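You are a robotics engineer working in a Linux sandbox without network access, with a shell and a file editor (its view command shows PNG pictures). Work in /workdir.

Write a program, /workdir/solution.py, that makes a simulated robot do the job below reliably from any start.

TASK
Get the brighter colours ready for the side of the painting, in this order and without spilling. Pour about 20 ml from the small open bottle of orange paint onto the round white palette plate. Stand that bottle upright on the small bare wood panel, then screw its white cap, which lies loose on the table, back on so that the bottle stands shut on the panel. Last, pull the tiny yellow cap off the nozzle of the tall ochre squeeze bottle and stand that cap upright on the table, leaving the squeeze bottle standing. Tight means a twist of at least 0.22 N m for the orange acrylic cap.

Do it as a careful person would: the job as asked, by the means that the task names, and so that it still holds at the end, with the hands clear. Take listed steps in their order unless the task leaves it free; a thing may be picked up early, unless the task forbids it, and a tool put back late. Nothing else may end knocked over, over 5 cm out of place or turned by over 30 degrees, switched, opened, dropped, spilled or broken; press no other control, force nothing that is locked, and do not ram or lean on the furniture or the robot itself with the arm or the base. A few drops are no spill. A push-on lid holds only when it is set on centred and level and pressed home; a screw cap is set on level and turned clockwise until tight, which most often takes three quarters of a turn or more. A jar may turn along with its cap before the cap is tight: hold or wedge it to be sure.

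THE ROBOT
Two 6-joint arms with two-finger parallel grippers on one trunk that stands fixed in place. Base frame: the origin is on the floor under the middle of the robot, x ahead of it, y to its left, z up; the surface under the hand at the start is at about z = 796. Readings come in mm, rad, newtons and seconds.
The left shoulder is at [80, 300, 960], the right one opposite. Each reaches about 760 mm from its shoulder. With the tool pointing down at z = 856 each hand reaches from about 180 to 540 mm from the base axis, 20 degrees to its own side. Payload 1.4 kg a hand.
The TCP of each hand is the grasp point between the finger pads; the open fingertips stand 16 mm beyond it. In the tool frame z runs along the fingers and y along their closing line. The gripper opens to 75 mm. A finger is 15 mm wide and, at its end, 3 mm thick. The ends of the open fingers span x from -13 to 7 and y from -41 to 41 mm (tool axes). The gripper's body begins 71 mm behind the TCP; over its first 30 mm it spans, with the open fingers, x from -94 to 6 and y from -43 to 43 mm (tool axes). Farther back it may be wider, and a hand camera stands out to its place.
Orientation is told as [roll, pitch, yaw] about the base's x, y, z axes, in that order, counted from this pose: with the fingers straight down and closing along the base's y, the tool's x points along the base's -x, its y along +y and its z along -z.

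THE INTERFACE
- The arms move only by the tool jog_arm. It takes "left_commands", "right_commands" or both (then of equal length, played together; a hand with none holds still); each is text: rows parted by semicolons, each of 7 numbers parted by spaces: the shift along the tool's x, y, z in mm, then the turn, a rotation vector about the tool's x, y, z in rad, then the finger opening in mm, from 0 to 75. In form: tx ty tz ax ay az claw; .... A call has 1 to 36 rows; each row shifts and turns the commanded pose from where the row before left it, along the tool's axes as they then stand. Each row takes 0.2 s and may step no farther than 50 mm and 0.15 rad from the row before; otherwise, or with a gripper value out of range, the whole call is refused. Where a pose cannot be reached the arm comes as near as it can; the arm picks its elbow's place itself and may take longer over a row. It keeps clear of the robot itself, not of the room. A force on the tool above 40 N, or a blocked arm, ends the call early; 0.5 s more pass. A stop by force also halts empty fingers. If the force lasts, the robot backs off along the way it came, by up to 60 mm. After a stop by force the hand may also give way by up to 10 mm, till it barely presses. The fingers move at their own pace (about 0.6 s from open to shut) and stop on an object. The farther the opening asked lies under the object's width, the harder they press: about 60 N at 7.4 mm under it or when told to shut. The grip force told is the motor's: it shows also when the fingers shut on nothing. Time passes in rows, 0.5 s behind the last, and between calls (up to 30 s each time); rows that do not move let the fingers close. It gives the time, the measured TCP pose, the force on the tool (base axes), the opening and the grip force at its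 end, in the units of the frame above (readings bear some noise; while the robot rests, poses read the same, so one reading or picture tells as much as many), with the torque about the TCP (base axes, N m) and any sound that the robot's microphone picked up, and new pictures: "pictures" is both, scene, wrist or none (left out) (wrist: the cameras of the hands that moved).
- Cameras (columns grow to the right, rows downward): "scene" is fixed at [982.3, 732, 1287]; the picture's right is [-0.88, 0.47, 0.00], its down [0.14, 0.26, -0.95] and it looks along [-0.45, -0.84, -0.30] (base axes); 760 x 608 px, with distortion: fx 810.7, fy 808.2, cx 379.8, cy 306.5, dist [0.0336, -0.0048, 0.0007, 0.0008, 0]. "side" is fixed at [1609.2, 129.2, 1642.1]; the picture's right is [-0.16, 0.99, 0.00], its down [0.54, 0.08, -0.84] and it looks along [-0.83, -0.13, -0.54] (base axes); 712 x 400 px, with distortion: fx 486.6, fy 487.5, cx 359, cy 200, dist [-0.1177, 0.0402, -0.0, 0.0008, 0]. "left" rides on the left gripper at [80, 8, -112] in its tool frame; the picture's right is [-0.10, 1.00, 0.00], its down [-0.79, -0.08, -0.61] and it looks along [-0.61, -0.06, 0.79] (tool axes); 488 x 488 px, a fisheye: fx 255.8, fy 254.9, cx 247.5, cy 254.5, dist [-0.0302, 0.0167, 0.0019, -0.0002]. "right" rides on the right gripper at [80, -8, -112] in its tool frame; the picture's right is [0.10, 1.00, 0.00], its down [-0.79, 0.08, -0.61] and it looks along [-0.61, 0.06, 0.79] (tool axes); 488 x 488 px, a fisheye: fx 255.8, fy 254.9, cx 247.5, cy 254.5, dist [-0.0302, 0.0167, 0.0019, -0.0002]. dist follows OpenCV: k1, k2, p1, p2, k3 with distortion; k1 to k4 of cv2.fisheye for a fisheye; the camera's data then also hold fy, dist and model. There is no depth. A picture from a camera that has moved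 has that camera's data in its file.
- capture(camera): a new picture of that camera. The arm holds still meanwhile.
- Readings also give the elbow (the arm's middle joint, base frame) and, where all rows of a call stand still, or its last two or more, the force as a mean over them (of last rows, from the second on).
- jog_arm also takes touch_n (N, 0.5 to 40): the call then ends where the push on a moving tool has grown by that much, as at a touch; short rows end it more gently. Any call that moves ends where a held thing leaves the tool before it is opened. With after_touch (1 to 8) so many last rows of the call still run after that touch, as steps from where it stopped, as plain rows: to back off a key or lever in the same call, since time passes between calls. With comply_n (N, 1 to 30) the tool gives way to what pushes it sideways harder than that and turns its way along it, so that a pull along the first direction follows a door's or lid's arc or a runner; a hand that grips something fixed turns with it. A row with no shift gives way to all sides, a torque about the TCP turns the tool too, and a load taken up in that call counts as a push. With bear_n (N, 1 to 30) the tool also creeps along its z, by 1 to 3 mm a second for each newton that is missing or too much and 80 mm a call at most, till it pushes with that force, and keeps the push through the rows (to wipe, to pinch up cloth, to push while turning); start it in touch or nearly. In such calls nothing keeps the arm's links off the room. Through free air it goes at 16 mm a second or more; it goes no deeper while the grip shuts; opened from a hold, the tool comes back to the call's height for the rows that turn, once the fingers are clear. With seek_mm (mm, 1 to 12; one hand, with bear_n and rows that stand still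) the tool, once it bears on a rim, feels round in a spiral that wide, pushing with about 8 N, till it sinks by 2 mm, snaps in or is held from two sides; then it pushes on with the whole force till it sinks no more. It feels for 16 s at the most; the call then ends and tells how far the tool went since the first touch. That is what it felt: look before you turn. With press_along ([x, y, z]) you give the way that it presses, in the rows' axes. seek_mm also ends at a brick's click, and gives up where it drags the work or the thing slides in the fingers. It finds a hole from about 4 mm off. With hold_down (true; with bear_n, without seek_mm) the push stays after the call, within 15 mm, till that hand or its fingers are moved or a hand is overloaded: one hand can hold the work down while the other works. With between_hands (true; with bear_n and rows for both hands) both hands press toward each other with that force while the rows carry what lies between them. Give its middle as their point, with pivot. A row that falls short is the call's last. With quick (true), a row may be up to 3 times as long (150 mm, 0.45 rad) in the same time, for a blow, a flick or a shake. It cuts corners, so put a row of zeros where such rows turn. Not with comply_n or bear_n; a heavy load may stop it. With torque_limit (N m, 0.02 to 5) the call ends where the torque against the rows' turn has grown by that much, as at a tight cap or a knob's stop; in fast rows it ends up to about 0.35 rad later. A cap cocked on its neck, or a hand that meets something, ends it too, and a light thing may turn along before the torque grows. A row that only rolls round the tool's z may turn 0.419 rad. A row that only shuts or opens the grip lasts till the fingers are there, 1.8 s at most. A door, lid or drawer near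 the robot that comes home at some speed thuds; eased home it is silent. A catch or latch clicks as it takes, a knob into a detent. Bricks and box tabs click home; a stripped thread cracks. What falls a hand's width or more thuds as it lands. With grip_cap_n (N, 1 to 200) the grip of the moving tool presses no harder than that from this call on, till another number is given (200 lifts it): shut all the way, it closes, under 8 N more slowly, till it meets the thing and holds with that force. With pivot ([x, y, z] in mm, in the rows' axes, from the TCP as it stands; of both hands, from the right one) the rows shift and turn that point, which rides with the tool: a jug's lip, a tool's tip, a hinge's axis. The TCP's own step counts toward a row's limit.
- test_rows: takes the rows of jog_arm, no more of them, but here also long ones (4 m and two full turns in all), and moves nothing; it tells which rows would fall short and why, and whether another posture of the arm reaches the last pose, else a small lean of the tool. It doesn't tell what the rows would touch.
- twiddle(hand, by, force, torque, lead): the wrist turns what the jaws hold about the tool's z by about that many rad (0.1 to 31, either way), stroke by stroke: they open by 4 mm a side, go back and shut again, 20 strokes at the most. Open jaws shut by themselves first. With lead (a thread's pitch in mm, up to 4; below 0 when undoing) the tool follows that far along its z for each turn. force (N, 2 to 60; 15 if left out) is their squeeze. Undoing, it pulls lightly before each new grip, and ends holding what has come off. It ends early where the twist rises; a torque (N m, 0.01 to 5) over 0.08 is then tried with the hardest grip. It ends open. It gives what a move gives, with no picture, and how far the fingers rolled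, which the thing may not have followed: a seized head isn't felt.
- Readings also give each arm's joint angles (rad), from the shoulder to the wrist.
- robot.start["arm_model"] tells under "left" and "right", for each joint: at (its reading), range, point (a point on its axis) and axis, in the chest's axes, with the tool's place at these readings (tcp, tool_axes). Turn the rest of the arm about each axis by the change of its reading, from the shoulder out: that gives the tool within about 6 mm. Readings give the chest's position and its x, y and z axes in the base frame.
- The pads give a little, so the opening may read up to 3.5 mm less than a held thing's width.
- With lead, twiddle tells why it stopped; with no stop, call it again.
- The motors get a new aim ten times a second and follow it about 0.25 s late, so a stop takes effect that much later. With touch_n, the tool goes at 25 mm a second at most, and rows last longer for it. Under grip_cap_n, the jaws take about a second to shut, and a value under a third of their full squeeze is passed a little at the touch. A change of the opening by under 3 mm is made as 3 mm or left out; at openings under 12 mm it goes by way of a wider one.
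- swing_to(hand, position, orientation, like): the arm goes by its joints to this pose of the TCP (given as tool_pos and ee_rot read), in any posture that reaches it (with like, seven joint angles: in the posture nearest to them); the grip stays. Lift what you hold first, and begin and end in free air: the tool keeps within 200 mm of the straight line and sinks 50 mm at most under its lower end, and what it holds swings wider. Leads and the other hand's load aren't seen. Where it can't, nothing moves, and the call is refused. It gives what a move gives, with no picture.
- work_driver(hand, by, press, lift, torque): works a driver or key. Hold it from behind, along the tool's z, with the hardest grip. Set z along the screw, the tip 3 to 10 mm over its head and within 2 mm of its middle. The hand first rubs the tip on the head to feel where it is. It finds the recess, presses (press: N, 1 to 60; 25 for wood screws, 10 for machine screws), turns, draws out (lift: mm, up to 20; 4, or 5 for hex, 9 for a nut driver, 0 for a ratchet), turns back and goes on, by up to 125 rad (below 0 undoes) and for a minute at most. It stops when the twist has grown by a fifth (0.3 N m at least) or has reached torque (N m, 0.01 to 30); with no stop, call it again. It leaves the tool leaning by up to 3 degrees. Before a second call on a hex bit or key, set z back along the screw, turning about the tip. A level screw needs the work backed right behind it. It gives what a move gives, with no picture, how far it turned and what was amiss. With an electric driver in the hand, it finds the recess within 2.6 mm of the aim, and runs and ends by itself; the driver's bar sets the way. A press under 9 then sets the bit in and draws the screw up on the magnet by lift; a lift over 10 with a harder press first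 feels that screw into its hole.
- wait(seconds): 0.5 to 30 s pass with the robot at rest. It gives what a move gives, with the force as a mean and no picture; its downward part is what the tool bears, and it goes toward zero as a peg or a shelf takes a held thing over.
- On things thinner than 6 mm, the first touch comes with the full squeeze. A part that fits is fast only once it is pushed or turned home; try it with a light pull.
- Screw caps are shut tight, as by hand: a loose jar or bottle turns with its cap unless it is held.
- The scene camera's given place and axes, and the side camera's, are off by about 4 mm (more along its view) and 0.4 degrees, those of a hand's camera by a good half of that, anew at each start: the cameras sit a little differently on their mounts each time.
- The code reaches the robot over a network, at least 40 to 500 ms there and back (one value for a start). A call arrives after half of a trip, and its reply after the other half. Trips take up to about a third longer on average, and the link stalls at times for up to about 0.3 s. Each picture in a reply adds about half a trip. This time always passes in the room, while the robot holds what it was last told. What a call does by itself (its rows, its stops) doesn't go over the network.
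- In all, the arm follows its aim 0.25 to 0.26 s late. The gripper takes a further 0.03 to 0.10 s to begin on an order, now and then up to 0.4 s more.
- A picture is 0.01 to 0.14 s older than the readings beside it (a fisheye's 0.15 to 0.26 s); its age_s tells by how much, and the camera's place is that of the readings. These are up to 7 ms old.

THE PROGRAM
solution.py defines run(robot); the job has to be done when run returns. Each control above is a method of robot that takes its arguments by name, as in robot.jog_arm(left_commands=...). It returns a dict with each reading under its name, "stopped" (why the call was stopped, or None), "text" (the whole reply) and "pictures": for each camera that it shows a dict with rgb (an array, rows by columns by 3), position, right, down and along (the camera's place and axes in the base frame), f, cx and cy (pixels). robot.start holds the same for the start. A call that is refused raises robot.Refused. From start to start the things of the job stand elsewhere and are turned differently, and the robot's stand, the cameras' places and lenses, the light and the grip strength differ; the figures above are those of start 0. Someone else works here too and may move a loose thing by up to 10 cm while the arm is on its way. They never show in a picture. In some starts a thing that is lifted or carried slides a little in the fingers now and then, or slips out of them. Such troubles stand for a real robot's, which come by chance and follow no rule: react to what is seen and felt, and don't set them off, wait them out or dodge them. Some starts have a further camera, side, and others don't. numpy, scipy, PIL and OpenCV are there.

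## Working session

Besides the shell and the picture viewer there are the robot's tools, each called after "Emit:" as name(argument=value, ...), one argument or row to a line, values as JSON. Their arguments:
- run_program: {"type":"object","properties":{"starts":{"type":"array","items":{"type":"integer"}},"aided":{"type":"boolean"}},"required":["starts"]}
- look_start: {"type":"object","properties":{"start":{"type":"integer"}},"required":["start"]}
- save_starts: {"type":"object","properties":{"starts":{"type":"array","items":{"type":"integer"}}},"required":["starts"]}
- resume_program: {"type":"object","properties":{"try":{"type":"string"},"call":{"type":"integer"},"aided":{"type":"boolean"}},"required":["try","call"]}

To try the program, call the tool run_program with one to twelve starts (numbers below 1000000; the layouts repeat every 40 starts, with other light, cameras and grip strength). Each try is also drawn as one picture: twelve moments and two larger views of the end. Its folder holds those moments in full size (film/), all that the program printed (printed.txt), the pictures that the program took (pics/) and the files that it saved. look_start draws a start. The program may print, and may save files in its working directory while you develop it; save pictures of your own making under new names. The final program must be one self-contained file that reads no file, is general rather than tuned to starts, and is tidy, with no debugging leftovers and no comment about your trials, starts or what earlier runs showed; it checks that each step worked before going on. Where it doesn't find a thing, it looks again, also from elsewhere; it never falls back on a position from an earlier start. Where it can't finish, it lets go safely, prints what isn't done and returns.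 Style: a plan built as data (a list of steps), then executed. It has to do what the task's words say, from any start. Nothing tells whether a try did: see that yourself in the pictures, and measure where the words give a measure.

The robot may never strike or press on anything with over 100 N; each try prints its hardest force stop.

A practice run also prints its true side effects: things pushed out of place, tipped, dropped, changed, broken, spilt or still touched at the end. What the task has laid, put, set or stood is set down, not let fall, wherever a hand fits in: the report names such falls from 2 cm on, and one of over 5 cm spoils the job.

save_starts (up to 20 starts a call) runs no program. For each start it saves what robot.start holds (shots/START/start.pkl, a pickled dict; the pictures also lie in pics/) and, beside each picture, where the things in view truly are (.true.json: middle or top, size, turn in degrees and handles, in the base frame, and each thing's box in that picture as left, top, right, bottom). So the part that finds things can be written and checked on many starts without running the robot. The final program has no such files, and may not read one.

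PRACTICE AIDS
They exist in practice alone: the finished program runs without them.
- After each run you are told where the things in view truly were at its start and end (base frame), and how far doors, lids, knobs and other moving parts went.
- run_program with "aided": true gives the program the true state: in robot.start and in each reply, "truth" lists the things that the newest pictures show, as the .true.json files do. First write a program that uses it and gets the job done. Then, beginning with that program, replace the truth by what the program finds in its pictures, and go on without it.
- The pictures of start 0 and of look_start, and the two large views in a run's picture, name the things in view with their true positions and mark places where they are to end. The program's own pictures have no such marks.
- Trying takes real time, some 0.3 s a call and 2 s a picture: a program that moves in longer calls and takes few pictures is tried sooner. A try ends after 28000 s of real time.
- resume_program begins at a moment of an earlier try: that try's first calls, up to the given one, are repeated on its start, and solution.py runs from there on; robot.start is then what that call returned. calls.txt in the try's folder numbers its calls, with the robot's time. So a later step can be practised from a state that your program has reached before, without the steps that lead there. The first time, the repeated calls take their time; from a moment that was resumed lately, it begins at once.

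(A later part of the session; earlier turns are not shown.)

```bash
cd /workdir && awk '/^== screw/,/^== let go/' runs/022_start113/trace.txt | cut -c1-230 | head -40; echo; awk '/^== screw/,/^== take the white/' runs/022_start147/trace.txt | cut -c1-250 | head -34
```

```text
== screw the white cap tight call 94
 #95 r t 176.6 tcp [ 423.7 -274.8  948.2] cmd-q [ 0.2  0.6  0.4 -0.7 -0.3  0.4] gap 41.6 F [-0.6, 0.5, 1.6] M [-0.01, 0.06, -0.01] {'grip_cap_n': 20} 
   put cap [ 425.4 -271.7  940.9] {}
 #96 r t 180.5 tcp [ 423.1 -279.4  958.6] cmd-q [ 0.8  1.2 -0.6 -0.1  0.2  0.5] gap 41.6 F [-3.2, -3.0, 0.4] M [0.15, -0.05, 0.1]   off [ 1.7  6.1 -4.1  0.2  0.3  0.5]
 #97 r t 183.5 tcp [ 433.4 -283.9  960.7] cmd-q [ 1.2  0.3  0.6  1.6  1.7 -1.4] gap 41.9 F [3.8, -2.6, 2.2] M [0.25, 0.07, -0.25]   off [-7.5 10.6 -6.3  1.3  2.3  2.1]
   fuse #98 right room share 0.32 n 135 [ 0.  -0.  -0.   0.9  1.   0.6] 
   fuse #98 right cap share 0.99 n 69 [-0.6  1.2 -1.8 -0.7  0.2  0. ] 
 #99 r t 185.8 tcp [ 434.8 -283.1  960.4] cmd-q [ 1.5  1.6  0.3  2.7  3.7 -1.1] gap 41.6 F [-0.4, -4.3, 1.7] M [0.08, -0.07, -0.23]   off [-9.1 10.  -6.1  1.7  2.4  0.2]
 #100 r t 187.4 tcp [ 434.7 -281.4  959.4] cmd-q [ 2.1  1.8  1.5  3.4  4.5 -0.7] gap 41.6 F [2.2, -5.4, 6.3] M [0.25, 0.01, -0.26]   off [-9.1  8.2 -5.2  1.2  2.3  0.7]
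 #101 r t 189.0 tcp [ 434.5 -280.8  959. ] cmd-q [ 2.6  2.2  1.6  4.5  5.5 -1. ] gap 41.9 F [1.2, -7.5, 6.9] M [0.38, -0.04, -0.28]   off [-8.9  7.6 -4.8  1.1  2.5  0.8]
 #102 r t 190.6 tcp [ 434.2 -279.9  958.7] cmd-q [ 3.   2.5  2.1  5.3  6.5 -1.4] gap 41.9 F [0.7, -9.2, 6.5] M [0.49, -0.06, -0.42]   off [-8.6  6.7 -4.4  1.1  2.3  0.7]
 #103 r t 192.8 tcp [ 425.2 -271.9  953.7] cmd-q [ 2.2  2.3  1.3  4.   5.2 -1.2] gap 28.6 F [5.5, -7.2, 7.6] M [0.39, 0.16, -0.35] {'grip_cap_n': 50} 
 #104 r t 198.4 tcp [ 422.4 -271.4  954.7] cmd-q [0. 0. 0. 0. 0. 0.] gap 28.6 F [0.1, -0.3, -0.2] M [0.04, 0.0, -0.04] {'torque_limit': 0.35} stopped in row 15 (right hand): the torque grew by the amount asked; the commanded pose 
 #105 r t 200.5 tcp [ 424.  -272.5  955.5] cmd-q [ 0.2 -0.   0.2  0.2  0.1 -0.1] gap 41.6 F [-1.0, 0.1, -0.1] M [-0.11, -0.05, -0.02] {'grip_cap_n': 200} 
 #106 r t 203.5 tcp [ 431.5 -280.   954.8] cmd-q [ 0.6 -0.1  0.3  1.3  1.6 -1.2] gap 41.6 F [-0.2, -1.8, -0.2] M [0.18, 0.04, -0.23]   off [-5.8  6.9 -0.5  1.3  1.1  1.3]
   fuse #107 right room share 0.31 n 126 [ 0.  -0.   0.   0.8  1.   0.5] 
   fuse #107 right cap share 0.96 n 65 [-3.6  7.9 -0.6 -1.2  1.2 -0. ] 
 #108 r t 205.6 tcp [ 425.5 -266.9  955.4] cmd-q [ 0.3 -0.1 -0.2  1.4  1.3 -0.4] gap 41.6 F [2.6, -0.7, 1.4] M [0.02, 0.03, -0.1]   off [-1.1 -3.3 -0.7 -0.3  0.1 -0.8]
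 #109 r t 207.2 tcp [ 425.1 -267.9  955.2] cmd-q [-0.1 -0.6  0.6  1.1  0.7  0. ] gap 41.6 F [3.6, 0.9, 1.6] M [-0.01, 0.0, 0.01]   off [-0.7 -2.3 -0.5 -0.3  0.1 -0.3]
 #110 r t 209.4 tcp [ 424.  -268.7  955.3] cmd-q [-0.  -0.4  0.4  1.1  0.8 -0.1] gap 28.4 F [0.9, 0.4, 1.5] M [-0.04, -0.04, -0.08] {'grip_cap_n': 50} 
 #111 r t 211.0 tcp [ 424.  -268.8  955.1] cmd-q [-0.   0.   0.6  0.6  0.8  0.7] gap 28.4 F [2.1, -0.9, 3.3] M [0.0, 0.07, 0.06]   off [ 0.3 -1.5 -3.3 -0.2  0.3 -0.8]
 #112 r t 212.6 tcp [ 423.9 -268.7  955.2] cmd-q [-0.  -0.   0.6  0.5  0.8  0.7] gap 28.4 F [2.8, -0.9, 2.9] M [-0.01, 0.09, 0.08]   off [ 0.4 -1.6 -3.4 -0.3  0.2 -0.8]
 #113 r t 214.2 tcp [ 423.6 -268.8  955.2] cmd-q [-0.   0.   0.6  0.5  0.8  0.5] gap 28.4 F [2.5, -0.6, 3.9] M [-0.01, 0.09, 0.11]   off [ 0.6 -1.5 -3.4 -0.3  0.2 -0.7]
 #114 r t 215.8 tcp [ 423.4 -268.9  955.3] cmd-q [-0.   0.1  0.5  0.5  0.7  0.7] gap 28.4 F [3.2, 0.8, 2.3] M [0.0, 0.04, 0.03]   off [ 0.8 -1.4 -3.5 -0.3  0.3 -0.8]
 #115 r t 217.4 tcp [ 423.2 -268.7  955.2] cmd-q [-0.   0.1  0.6  0.5  0.7  0.5] gap 28.4 F [3.7, -0.8, 2.6] M [0.02, 0.09, 0.04]   off [ 0.8 -1.6 -3.4 -0.3  0.2 -0.6]
 #116 r t 219.0 tcp [ 423.  -268.7  955.2] cmd-q [-0.1  0.   0.6  0.3  0.7  0.7] gap 28.4 F [3.1, -0.4, 3.5] M [0.02, 0.1, 0.12]   off [ 1.  -1.6 -3.5 -0.2  0.1 -0.9]
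 #117 r t 220.6 tcp [ 422.7 -268.6  955.4] cmd-q [-0.1  0.2  0.5  0.2  0.5  1.8] gap 28.4 F [3.5, -0.8, 3.3] M [0.19, -0.04, 0.31]   off [ 1.3 -1.7 -3.6 -0.4  0.2 -1.9]
 #118 r t 222.3 tcp [ 422.3 -268.7  955.3] cmd-q [ 0.   0.2  0.5 -0.1  0.3  2.3] gap 28.4 F [1.1, -0.9, 2.5] M [0.18, -0.1, 0.32]   off [ 1.7 -1.6 -3.6 -0.6  0.  -2.3]
 #119 r t 223.9 tcp [ 421.6 -268.   955.6] cmd-q [-0.   0.3  0.5 -0.2  0.1  2.4] gap 28.4 F [2.9, -0.9, 1.9] M [0.32, -0.11, 0.35]   off [ 2.2 -2.3 -3.8 -0.7 -0.  -2.5]
 #120 r t 225.5 tcp [ 421.3 -267.7  955.7] cmd-q [ 0.   0.2  0.6 -0.4 -0.2  2.7] gap 28.4 F [3.3, -1.8, 3.0] M [0.43, -0.06, 0.4]   off [ 2.5 -2.6 -3.9 -1.  -0.2 -2.6]
 #121 r t 227.1 tcp [ 421.  -267.9  955.6] cmd-q [ 0.1  0.4  0.4  0.  -0.2  1.1] gap 28.4 F [2.5, -0.6, 2.4] M [0.08, 0.05, 0.12]   off [ 2.7 -2.5 -3.8 -1.1 -0.1 -1. ]
 #122 r t 228.7 tcp [ 420.7 -267.8  955.7] cmd-q [ 0.   0.4  0.5  0.  -0.1  0.7] gap 28.4 F [-0.5, -1.3, 0.0] M [0.19, 0.05, 0.09]   off [ 3.  -2.5 -3.9 -0.9 -0.2 -0.7]
 #123 r t 230.3 tcp [ 420.7 -268.   955.7] cmd-q [ 0.1  0.3  0.6 -0.  -0.2  0.7] gap 28.4 F [2.2, -0.9, 2.9] M [0.11, 0.11, 0.02]   off [ 2.9 -2.3 -3.9 -1.  -0.2 -0.6]
 #124 r t 231.9 tcp [ 420.6 -268.2  955.7] cmd-q [ 0.1  0.3  0.6 -0.2 -0.2  0.9] gap 28.4 F [2.1, -0.8, 1.9] M [0.15, 0.14, 0.07]   off [ 3.  -2.1 -3.9 -1.  -0.3 -0.8]
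 #125 r t 233.6 tcp [ 420.4 -267.9  955.7] cmd-q [-0.   0.5  0.5 -0.  -0.1  0.8] gap 28.4 F [0.9, -0.1, 1.4] M [0.13, 0.12, 0.1]   off [ 3.1 -2.3 -3.9 -0.9 -0.2 -0.8]
 #126 r t 235.2 tcp [ 420.3 -268.   955.7] cmd-q [-0.   0.4  0.5 -0.1 -0.   0.9] gap 28.4 F [2.7, -1.0, 2.8] M [0.14, 0.14, 0.04]   off [ 3.1 -2.3 -3.9 -0.8 -0.3 -0.9]
 #127 r t 236.8 tcp [ 420.3 -267.9  955.7] cmd-q [-0.   0.5  0.5  0.  -0.   0.4] gap 28.4 F [2.6, -0.4, 2.8] M [0.13, 0.21, 0.08]   off [ 3.1 -2.3 -3.9 -0.8 -0.2 -0.4]
 #128 r t 238.4 tcp [ 420.1 -268.2  955.7] cmd-q [ 0.   0.5  0.5 -0.1 -0.   0.8] gap 28.4 F [0.1, -0.1, 1.4] M [0.18, 0.17, 0.1]   off [ 3.2 -2.  -4.  -0.8 -0.3 -0.8]
 #129 r t 240.1 tcp [ 420.  -268.1  955.6] cmd-q [-0.   0.6  0.4 -0.1 -0.   0.8] gap 28.4 F [0.3, -0.5, 2.0] M [0.23, 0.08, 0.13]   off [ 3.2 -2.1 -3.9 -0.8 -0.2 -0.8]
 #130 r t 241.7 tcp [ 419.9 -267.9  955.7] cmd-q [-0.1  0.6  0.4 -0.3 -0.1  2.2] gap 28.4 F [2.0, -2.3, 3.3] M [0.38, 0.0, 0.37]   off [ 3.3 -2.3 -3.9 -0.8 -0.2 -2.2]

== screw the white cap tight call 115
 #116 r t 198.6 tcp [ 417.8 -254.7  949.4] cmd-q [ 0.   0.8  0.3 -0.5 -0.3 -0.2] gap 41.7 F [0.6, -0.5, 2.1] M [0.02, 0.07, 0.02] {'grip_cap_n': 20} 
   put cap [ 418.5 -251.1  940.2] {}
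 #117 r t 202.4 tcp [ 418.1 -259.8  959. ] cmd-q [ 0.7  1.2 -0.4 -0.1  0.5  0.6] gap 41.4 F [-5.7, -2.2, -0.6] M [0.18, -0.01, 0.07]   off [-0.   7.  -5.2  0.2  0.3  0.1]
 #118 r t 205.4 tcp [ 425.  -262.6  959. ] cmd-q [ 1.   0.3  0.4  1.5  1.9 -2. ] gap 41.7 F [1.0, -3.5, 0.9] M [0.21, -0.03, -0.22]   off [-6.3  9.7 -5.3  1.1  1.9  2.5]
   fuse #119 right room share 0.26 n 101 [0.  0.  0.  0.7 0.7 0.6] 
   fuse #119 right cap share 0.94 n 61 [-0.8  2.5 -1.9 -1.  -0.2  0. ] 
 #120 r t 207.4 tcp [ 425.4 -262.6  958.7] cmd-q [ 1.7  1.5  0.7  2.1  3.7 -1.9] gap 41.7 F [-2.5, -4.6, 2.1] M [0.2, -0.05, -0.28]   off [-7.3 10.7 -5.1  1.6  1.9  1. ]
 #121 r t 208.8 tcp [ 425.5 -261.8  958.7] cmd-q [ 0.2  0.4  0.4  0.2  0.2 -0.2] gap 42.0 F [2.3, -4.8, 5.6] M [0.25, 0.11, -0.31]   off [-7.3  9.8 -5.1  1.6  1.9  0.6]
 #122 r t 209.8 tcp [ 425.5 -261.7  958.7] cmd-q [ 0.2  0.4  0.4  0.2  0.2 -0.1] gap 42.0 F [2.2, -5.8, 4.6] M [0.24, 0.11, -0.27]   off [-7.3  9.7 -5.1  1.6  1.9  0.6]
 #123 r t 210.8 tcp [ 425.5 -261.7  958.7] cmd-q [ 0.2  0.4  0.4  0.2  0.2 -0. ] gap 42.0 F [2.6, -5.2, 5.1] M [0.25, 0.09, -0.35]   off [-7.3  9.7 -5.1  1.6  1.9  0.6]
 #124 r t 212.8 tcp [ 421.2 -258.7  957.3] cmd-q [-0.3  0.2  0.4 -0.9  0.1  0.7] gap 28.2 F [1.2, -3.8, 3.6] M [0.06, 0.15, -0.12] {'grip_cap_n': 50} 
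 #126 r t 214.9 tcp [ 420.1 -253.3  956.3] cmd-q [-0.4  3.2  1.1 -8.1 -0.4 69.3] gap 28.2 F [3.1, -8.8, 10.5] M [-0.05, 0.3, -0.41] {'torque_limit': 0.35} 
 #127 r t 216.9 tcp [ 417.6 -245.5  954.1] cmd-q [-0.8  3.4  0.5 -7.8 -2.1 69.2] gap 42.3 F [2.3, -8.0, 8.4] M [0.42, 0.09, -0.32] {'grip_cap_n': 200} 
 #128 r t 218.9 tcp [ 430.8 -248.6  955.1] cmd-q [ 0.2 -0.4  0.   0.   0.2  0.2] gap 42.6 F [6.5, -10.2, 6.3] M [0.7, 0.33, -0.57]   off [-12.6  -3.4  -1.5  -0.8   2.5 -25.5]
   fuse #129 right room share 0.26 n 110 [ 0.   0.  -0.   0.8  1.8  0.9] 
   fuse #129 right cap share 0.94 n 61 [-1.  12.1  0.7 -2.7 -0.4 -0. ] 
 #130 r t 221.1 tcp [ 413.1 -247.2  954.5] cmd-q [ 0.2  0.4 -0.3  0.1  0.2  0.2] gap 42.3 F [3.4, -13.9, 7.7] M [0.66, 0.02, -0.36]   off [ 4.2  0.6  0.1  0.  -0.9 -9.3]
 #131 r t 222.0 tcp [ 413.1 -247.2  954.5] cmd-q [ 0.1 -0.4  0.3 -0.2 -0.2  0.3] gap 42.3 F [5.3, -12.4, 7.5] M [0.69, 0.1, -0.42]   off [ 4.2  0.6  0.1  0.  -0.9 -9.3]
 #132 r t 223.0 tcp [ 413.  -247.1  954.5] cmd-q [-0.1 -0.4  0.3 -0.2 -0.2  0.2] gap 42.3 F [3.4, -13.5, 7.8] M [0.67, 0.13, -0.41]   off [ 4.3  0.5  0.1  0.  -0.9 -9.2]
 #133 r t 224.0 tcp [ 411.9 -246.2  954.5] cmd-q [-0.2 -0.4  0.3 -0.2 -0.2  0.3] gap 42.3 F [1.6, -14.1, 5.7] M [0.62, -0.07, -0.35]   off [ 5.4 -0.4  0.1 -0.  -1.3 -7.9]
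 #134 r t 225.9 tcp [ 415.1 -244.8  954.4] cmd-q [-0.3 -0.3  0.2  0.8 -0.3 -0.1] gap 28.5 F [4.9, -13.5, 9.6] M [0.67, 0.27, -0.46] {'grip_cap_n': 50} 
 #136 r t 229.3 tcp [ 414.6 -243.1  954.4] cmd-q [ -3.6   1.    2.3 -10.7  -7.2  99.4] gap 28.5 F [5.1, -10.7, 9.8] M [0.25, 0.04, 0.05] {'torque_limit': 0.35} 
 #137 r t 231.3 tcp [ 409.9 -242.4  954.5] cmd-q [ -3.8   1.    2.2 -11.6  -7.4  98.6] gap 42.6 F [1.5, -14.1, 7.6] M [0.72, -0.33, 0.01] {'grip_cap_n': 200} 
 #138 r t 232.5 tcp [ 415.3 -246.4  956.8] cmd-q [ 0. -0.  0. -0. -0.  0.] gap 42.3 F [-0.7, -0.3, 0.0] M [-0.05, -0.04, -0.03]  stopped in row 3 (left hand): the arm was blocked (hand on the other arm); the commanded pose is now the measured one
FAILED the right arm was stopped: stopped in row 3 (left hand): the arm was blocked (hand on the other arm); the commanded pose is now the measured one
-- err bottle [-14, -9, 0] squeeze [-15, 1, 3] plate [-14, 2, 8] panel [-16, -6, 0] pail [-17, -1, 2] roll [-25, -20, 1] cap [-18, -6, 0] | 48s l[0.  0.8 0.4 1.6 0.1 1.5] r[ 0.4  0.2 -0.   4.6 -0.9  3.1]
== take the white cap call 138
== screw the white cap tight call 139
 #140 r t 234.7 tcp [ 416.7 -246.8  955.3] cmd-q [ 0.2  0.   0.2 -0.5  0.3 -0.2] gap 42.3 F [-0.9, -1.1, -0.4] M [0.01, -0.03, -0.15]   off [ 0.6  2.3 -0.3  0.1 -0.3  0.3]
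 #141 r t 237.7 tcp [ 412.9 -244.9  954.9] cmd-q [ 0.1  0.6 -0.5 -1.  -0.5  0.7] gap 42.3 F [-2.8, -1.8, -0.2] M [0.08, 0.02, -0.01]   off [ 4.1  0.4  0.2 -0.5 -1.  -0.2]
   fuse #142 right room share 0.30 n 110 [ 0.   0.   0.   0.5  0.2 -0.4] 
   fuse #142 right cap share 1.00 n 71 [ 0.2  2.6 -2.4 -4.5 -0.  -0. ] 
 #143 r t 239.8 tcp [ 413.6 -244.8  955.5] cmd-q [ 0.4  0.5 -0.3 -2.  -1.   0.8] gap 42.3 F [-3.9, -2.8, 0.3] M [0.12, 0.05, 0.07]   off [ 3.6  0.6 -0.6 -0.2 -1.   0.1]
```

```bash
cd /workdir && awk '/^== set the white/,/^== screw/' runs/022_start110/trace.txt | cut -c1-230 | head -80
```

```text
== set the white cap on the neck call 88
   fuse #89 scene bottle share 0.76 n 98 [ 5.6  2.8  1.5  1.1 -0.8 -0. ] 
   fuse #89 scene squeeze share 0.93 n 134 [ 0.9  1.4  0.1 -0.6  0.2 -0.1] 
   route [[472.0, -262.0, 994.0], [493.0, -214.0, 992.0]]
 #90 r t 136.9 tcp [ 492.7 -213.2  992. ] cmd-q [ 0.   0.7 -0.6  0.7  0.6 -0.6] gap 28.5 F [-5.4, 0.5, -2.3] M [-0.05, -0.07, -0.03]   off [ 0.5 -0.5  0.3  0.2  0.5  0. ]
 #91 r t 138.4 tcp [ 492.6 -212.9  992.4] cmd-q [-0.1  0.6 -0.5  0.3  0.5 -0.2] gap 28.5 F [-5.3, 0.9, -2.5] M [-0.07, 0.01, -0.03]   off [ 0.6 -0.8 -0.1  0.3 -0.   0. ]
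   fuse #92 right room share 0.24 n 95 [ 0.   0.   0.   0.5  0.4 -0.5] 
   fuse #92 right cap share 1.00 n 53 [-1.9 -4.9  1.6 -0.3  0.2 -0. ] 
   fuse #92 right bottle share 0.88 n 110 [ 1.2  0.1  0.1 -0.1 -0.4 -0. ] 
 #93 r t 140.1 tcp [ 494.3 -211.8  973.1] cmd-q [-0.1  0.5  0.3 -0.2  0.7  0.2] gap 28.5 F [0.9, 0.1, 2.6] M [-0.03, 0.03, 0.03]   off [ 0.3 -0.7  1.   0.4 -0.1 -0.1]
   fuse #94 right room share 0.22 n 86 [ 0.  -0.   0.   0.1 -0.1 -0.5] 
   fuse #94 right cap share 1.00 n 53 [-0.5 -2.8  0.8 -0.2 -0.4  0. ] 
   fuse #94 right bottle share 0.85 n 104 [ 0.2  0.7 -1.1  0.6 -0.4 -0. ] 
 #95 r t 141.8 tcp [ 494.  -210.9  966. ] cmd-q [-0.1 -0.3  0.4 -0.3  0.6 -0.1] gap 28.5 F [0.9, -1.0, -0.1] M [-0.04, 0.01, -0.01]   off [ 0.6 -1.   2.   0.3 -0.5  0.1]
   fuse #96 right room share 0.26 n 95 [ 0.   0.  -0.  -0.5 -1.   0.5] 
   fuse #96 right cap share 1.00 n 51 [-0.3 -0.6  0.4  0.5  0.5 -0. ] 
   fuse #96 right bottle share 0.80 n 99 [-0.5  0.2  0.8  0.6  0.2 -0. ] 
 #97 r t 143.6 tcp [ 493.7 -210.7  964.8] cmd-q [-0.1 -0.8  0.3 -0.4  0.3 -0.2] gap 28.5 F [5.6, -0.4, 2.4] M [0.01, 0.05, -0.06]   off [ 0.8 -1.2  1.1  0.1  0.1 -0.4]
 #98 r t 144.9 tcp [ 495.4 -211.8  968.1] cmd-q [-0.2 -0.3 -0.1 -0.   0.4 -0.1] gap 28.5 F [1.1, -0.3, 1.6] M [0.0, 0.04, 0.04]   off [-0.8 -0.1 -2.2  0.   0.3  0.1]
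 #99 r t 146.4 tcp [ 494.3 -211.4  963.9] cmd-q [-0.3  0.1 -0.5  0.6  0.4 -0.5] gap 28.5 F [-5.9, 0.6, -2.6] M [0.02, -0.08, 0.02]   off [ 0.3 -0.5  1.9 -0.  -0.1  0.1]
 #100 r t 147.8 tcp [ 494.3 -212.2  968.3] cmd-q [-0.3  0.4 -0.1 -0.1  0.5 -0.2] gap 28.5 F [-3.8, 0.3, -1.3] M [0.0, -0.02, -0.01]   off [ 0.2  0.3 -2.4  0.1  0.2 -0.3]
 #101 r t 149.6 tcp [ 494.7 -210.8  961.7] cmd-q [-0.1  1.5  1.2 -1.  -0.2 -0.5] gap 28.5 F [3.5, -0.6, 8.0] M [-0.17, 0.19, -0.05]   off [ -0.2  -1.  -12.8  -0.5   1.1  -0. ]
   fuse #102 right room share 0.26 n 96 [ 0.   0.   0.  -0.   0.1  0.2] 
   fuse #102 right cap share 1.00 n 54 [ 0.1  0.4 -0.4 -0.4  0.4 -0. ] 
 #103 r t 151.3 tcp [ 493.1 -210.7  971.2] cmd-q [-0.1  1.2 -1.2  0.9 -0.  -0.5] gap 28.5 F [-5.0, 0.1, -2.5] M [0.07, -0.01, 0.01]   off [ 1.5 -1.2 -3.1 -0.4  0.5 -0.1]
   fuse #104 right room share 0.23 n 84 [ 0.   0.   0.   0.4 -0.4  0.7] 
   fuse #104 right cap share 1.00 n 54 [-0.6 -2.   0.7 -0.1 -0.9 -0. ] 
   fuse #104 right bottle share 0.87 n 107 [ 0.3  0.7 -1.9  0.3  0.3  0. ] 
 #105 r t 153.0 tcp [ 496.1 -212.1  964.6] cmd-q [-0.3  0.9 -0.7  0.5  0.2 -0.5] gap 28.5 F [-3.6, 1.1, -0.9] M [0.05, 0.02, -0.04]   off [-1.3  0.4  1.3 -0.   0.3 -0.2]
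 #106 r t 154.4 tcp [ 495.1 -211.9  964.8] cmd-q [-0.2  0.5 -0.8  0.8  0.1 -0. ] gap 28.5 F [-1.9, -0.3, -1.3] M [0.01, -0.03, -0.01]   off [-0.3  0.2  1.1 -0.1 -0.  -0.1]
 #107 r t 155.9 tcp [ 494.3 -211.4  967.4] cmd-q [-0.2  0.  -0.2  0.  -0.1  0.3] gap 28.5 F [-2.1, 0.5, -0.6] M [0.04, -0.01, 0.0]   off [ 0.5 -0.3 -1.5 -0.  -0.2 -0.2]
 #108 r t 157.2 tcp [ 495.9 -211.8  967. ] cmd-q [-0.2 -0.5  0.8 -0.4 -0.1  0.3] gap 28.5 F [3.1, -0.3, 1.2] M [0.01, 0.0, 0.04]   off [-1.2  0.1 -1.1  0.   0.1 -0. ]
 #109 r t 159.1 tcp [ 495.5 -210.8  962.3] cmd-q [-0.1  1.1  1.4 -1.  -0.4 -0.2] gap 28.5 F [2.7, -1.5, 6.7] M [-0.13, 0.19, -0.04]   off [ -0.8  -0.9 -13.4  -0.5   1.1   0.3]
 #110 r t 175.8 tcp [ 494.8 -211.8  961.2] cmd-q [ 1.2  5.3 -6.8  7.3 -3.9  0.7] gap 28.5 F [-1.1, -0.8, 8.2] M [0.01, 0.23, -0.06] {'bear_n': 5, 'seek_mm': 4, 'press_along': [0.6411293153902413, 0.05661902016992867, 0.76534141891
 #111 r t 176.8 tcp [ 497.  -209.8  965.2] cmd-q [ 0.  0. -0.  0. -0.  0.] gap 28.5 F [0.0, -0.8, 0.6] M [0.1, -0.03, 0.0] {'touch_n': 1} stopped in row 2 (right hand): the force on the tool changed by as much as was asked; the co
   fuse #112 right room share 0.25 n 90 [ 0.  -0.  -0.  -0.2  0.5 -0.6] 
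   fuse #112 right cap share 1.00 n 52 [-0.1 -0.5  0.1 -0.3  1.   0.1] 
 #113 r t 178.8 tcp [ 491.4 -213.1  963.9] cmd-q [ 0.1  0.4 -0.8 -0.2  0.5  0.2] gap 28.5 F [-5.9, 0.4, -1.8] M [0.1, -0.06, 0.02]   off [ 3.3  1.6  3.9  0.7 -1.   0.2]
   fuse #114 right room share 0.26 n 94 [ 0.  -0.  -0.   0.2 -0.4  0.5] 
   fuse #114 right cap share 1.00 n 53 [-0.3  0.5  0.5 -0.4  0.   0. ] 
   fuse #114 right bottle share 0.77 n 95 [ 0.3 -0.3  1.4  0.6  0.4 -0. ] 
 #115 r t 180.6 tcp [ 495.9 -212.6  964.6] cmd-q [-0.2  0.3 -0.7 -0.4  1.4 -0.3] gap 28.5 F [-0.2, 0.3, -0.3] M [-0.06, 0.03, -0.04]   off [-0.9  0.9  0.9  0.7  0.2 -0.2]
 #116 r t 181.9 tcp [ 496.3 -212.7  965. ] cmd-q [-0.2 -0.1 -0.2 -0.5  1.5  0. ] gap 28.5 F [-3.7, 0.3, -1.4] M [-0.1, -0.07, -0.03]   off [-1.2  1.   0.5  0.3  0.1  0.1]
 #117 r t 183.3 tcp [ 495.9 -211.8  965.3] cmd-q [-0.3 -0.5  0.2 -0.4  1.7  0. ] gap 28.5 F [5.3, -0.8, 1.3] M [-0.07, 0.0, 0.04]   off [-0.8  0.1  0.2  0.3  0.1  0. ]
 #118 r t 185.2 tcp [ 495.5 -211.3  961. ] cmd-q [ 0.   1.2  1.3 -1.3  0.2 -0.2] gap 28.5 F [2.7, -2.1, 6.8] M [-0.16, 0.18, -0.06]   off [ -0.5  -0.5 -12.5  -0.6   0.9   0.2]
 #119 r t 201.9 tcp [ 494.4 -212.8  959.9] cmd-q [ 1.4  4.8 -5.9  5.6 -3.1  1.8] gap 28.5 F [-2.2, 0.2, 8.6] M [0.0, 0.07, -0.02] {'bear_n': 5, 'seek_mm': 4, 'press_along': [0.6529012198392189, 0.05721151558459147, 0.7552793123189
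 #120 r t 202.8 tcp [ 496.4 -210.9  963.9] cmd-q [ 0.  0.  0.  0. -0.  0.] gap 28.5 F [0.6, 0.1, 0.4] M [0.1, -0.05, 0.02] {'touch_n': 1} stopped in row 2 (right hand): the force on the tool changed by as much as was asked; the co
   fuse #121 right room share 0.25 n 89 [ 0.   0.   0.  -0.9  0.9 -0.2] 
   fuse #121 right cap share 1.00 n 53 [-0.2 -0.3 -0.1 -1.   1.  -0.1] 
 #122 r t 204.7 tcp [ 492.9 -213.7  963.7] cmd-q [ 0.2  0.7 -1.3  0.5  0.5  0.2] gap 28.5 F [-6.3, -1.0, -2.4] M [0.08, -0.08, 0.05]   off [ 2.3  2.1  3.9  0.8 -0.6  0.3]
   fuse #123 right room share 0.27 n 101 [0.  0.  0.  0.8 0.3 0.4] 
   fuse #123 right cap share 1.00 n 53 [ 0.5 -0.3 -0.1 -0.9 -0.2  0. ] 
   fuse #123 right bottle share 0.76 n 94 [ 2.8  0.5  0.6  0.6 -0.2 -0. ] 
 #124 r t 206.3 tcp [ 495.5 -212.5  965. ] cmd-q [-0.3  0.5 -0.8 -0.1  1.6 -0.4] gap 28.5 F [-5.4, 0.6, -1.1] M [-0.04, -0.03, 0.0]   off [-0.3  1.1  0.7  0.5 -0.5 -0. ]
 #125 r t 207.7 tcp [ 496.1 -211.4  962.9] cmd-q [-0.3 -0.9  0.  -0.5  1.2 -0.1] gap 28.5 F [5.0, -0.3, 1.8] M [-0.08, 0.09, -0.01]   off [-0.9  0.   2.8 -0.2 -0.3 -0.1]
 #126 r t 209.1 tcp [ 496.1 -211.4  963. ] cmd-q [-0.2 -1.4  0.2 -0.6  0.9  0.3] gap 28.5 F [2.5, 0.2, -0.9] M [-0.07, -0.03, 0.0]   off [-0.9  0.   2.7 -0.2 -0.3 -0.1]
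 #127 r t 210.5 tcp [ 495.4 -211.3  966.9] cmd-q [-0.1 -1.   0.2 -0.5  0.8  0.2] gap 28.5 F [5.7, -0.8, 1.4] M [0.0, 0.02, 0.0]   off [-0.1 -0.1 -1.2 -0.   0.1  0.1]
 #128 r t 212.3 tcp [ 495.2 -211.   960.9] cmd-q [ 0.1  0.5  1.3 -1.6 -0.2  0. ] gap 28.5 F [3.2, -0.6, 6.0] M [-0.12, 0.17, -0.03]   off [  0.1  -0.4 -12.1  -0.8   0.6   0.2]
 #129 r t 229.1 tcp [ 494.5 -210.8  959.6] cmd-q [ 1.   4.8 -7.   6.9 -2.9  0.5] gap 28.5 F [1.8, -2.3, 9.3] M [0.02, 0.1, 0.08] {'bear_n': 5, 'seek_mm': 4, 'press_along': [0.6589673897202954, 0.06281500035064594, 0.74954403140587
 #130 r t 230.0 tcp [ 495.3 -209.4  963. ] cmd-q [-0.  0.  0.  0.  0. -0.] gap 28.5 F [0.0, -0.7, 0.1] M [0.11, -0.02, 0.06] {'touch_n': 1} stopped in row 2 (right hand): the force on the tool changed by as much as was asked; the 
   fuse #131 right room share 0.26 n 92 [0.  0.  0.  0.2 0.3 0.4] 
   fuse #131 right cap share 1.00 n 52 [ 0.1 -0.3  0.  -1.2  1.  -0.1] 
 #132 r t 231.7 tcp [ 494.6 -212.3  964.8] cmd-q [ 0.1  0.4 -0.7  0.3  0.4  0. ] gap 28.5 F [-6.5, 0.0, -2.1] M [0.04, -0.05, 0.05]   off [ 0.6  1.   2.9  0.6 -0.3 -0.2]
   fuse #133 right room share 0.24 n 89 [ 0.   0.   0.   0.4 -0.1  0.4] 
   fuse #133 right cap share 1.00 n 51 [-0.2  0.3  0.2 -0.3  0.3 -0. ] 
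   fuse #133 right bottle share 0.79 n 97 [ 2.2  1.3 -0.2  0.3 -0.  -0. ] 
 #134 r t 233.4 tcp [ 497.3 -212.6  964. ] cmd-q [-0.   0.2 -0.5 -0.3  1.2  0.1] gap 28.5 F [-6.0, 0.8, -2.3] M [-0.04, 0.0, -0.03]   off [-1.7  1.3  1.6  0.5  0.2 -0.1]
 #135 r t 234.8 tcp [ 498.1 -211.7  964.1] cmd-q [-0.1 -0.8  0.2  0.1  1.3  0.3] gap 28.5 F [4.6, 0.4, 0.7] M [-0.09, 0.02, 0.01]   off [-2.5  0.4  1.6  0.3  0.3  0. ]
 #136 r t 236.2 tcp [ 493.5 -211.4  964.3] cmd-q [-0.1 -0.8 -0.1  0.4  1.4 -0.1] gap 28.5 F [5.7, -1.1, 1.9] M [-0.06, 0.03, 0.0]   off [ 2.2  0.   1.4  0.1 -0.5  0.3]
 #137 r t 237.6 tcp [ 495.8 -211.8  968.2] cmd-q [-0.1 -0.4 -0.2 -0.1  1.5 -0.3] gap 28.5 F [-1.2, 0.0, -1.8] M [-0.05, 0.0, -0.03]   off [-0.1  0.4 -2.5  0.2  0.1  0. ]
 #138 r t 239.4 tcp [ 495.8 -211.3  960.7] cmd-q [ 0.2  1.   1.1 -1.1 -0.1 -0.3] gap 28.5 F [4.9, -0.8, 7.3] M [-0.16, 0.19, -0.03]   off [ -0.2  -0.1 -12.   -0.9   0.8   0.1]
 #139 r t 245.6 tcp [ 495.7 -213.1  951.9] cmd-q [ 0.  0.  0. -0.  0.  0.] gap 28.5 F [0.2, 1.4, 1.2] M [-0.12, 0.16, -0.02] {'bear_n': 5, 'seek_mm': 4, 'press_along': [0.667063422065556, 0.060653945529535805, 0.7425277704125883]}
   fuse #140 right room share 0.29 n 103 [ 0.   0.  -0.   0.2 -1.2 -0.4] 
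   fuse #140 right cap share 1.00 n 53 [-0.3  0.4 -0.2 -1.1  1.5  0. ] 
-- err bottle [-13, 2, 0] squeeze [-11, 2, 3] plate [-9, 3, 7] panel [-13, 1, 2] pail [-12, -1, 1] roll [-15, -23, 2] cap [-13, 0, -1] | 145s l[-0.7  0.4  0.3  0.8  2.6 -0.4] r[-0.3  0.1 -0.   3.   1.6  0.3]
== screw the white cap tight call 140
```

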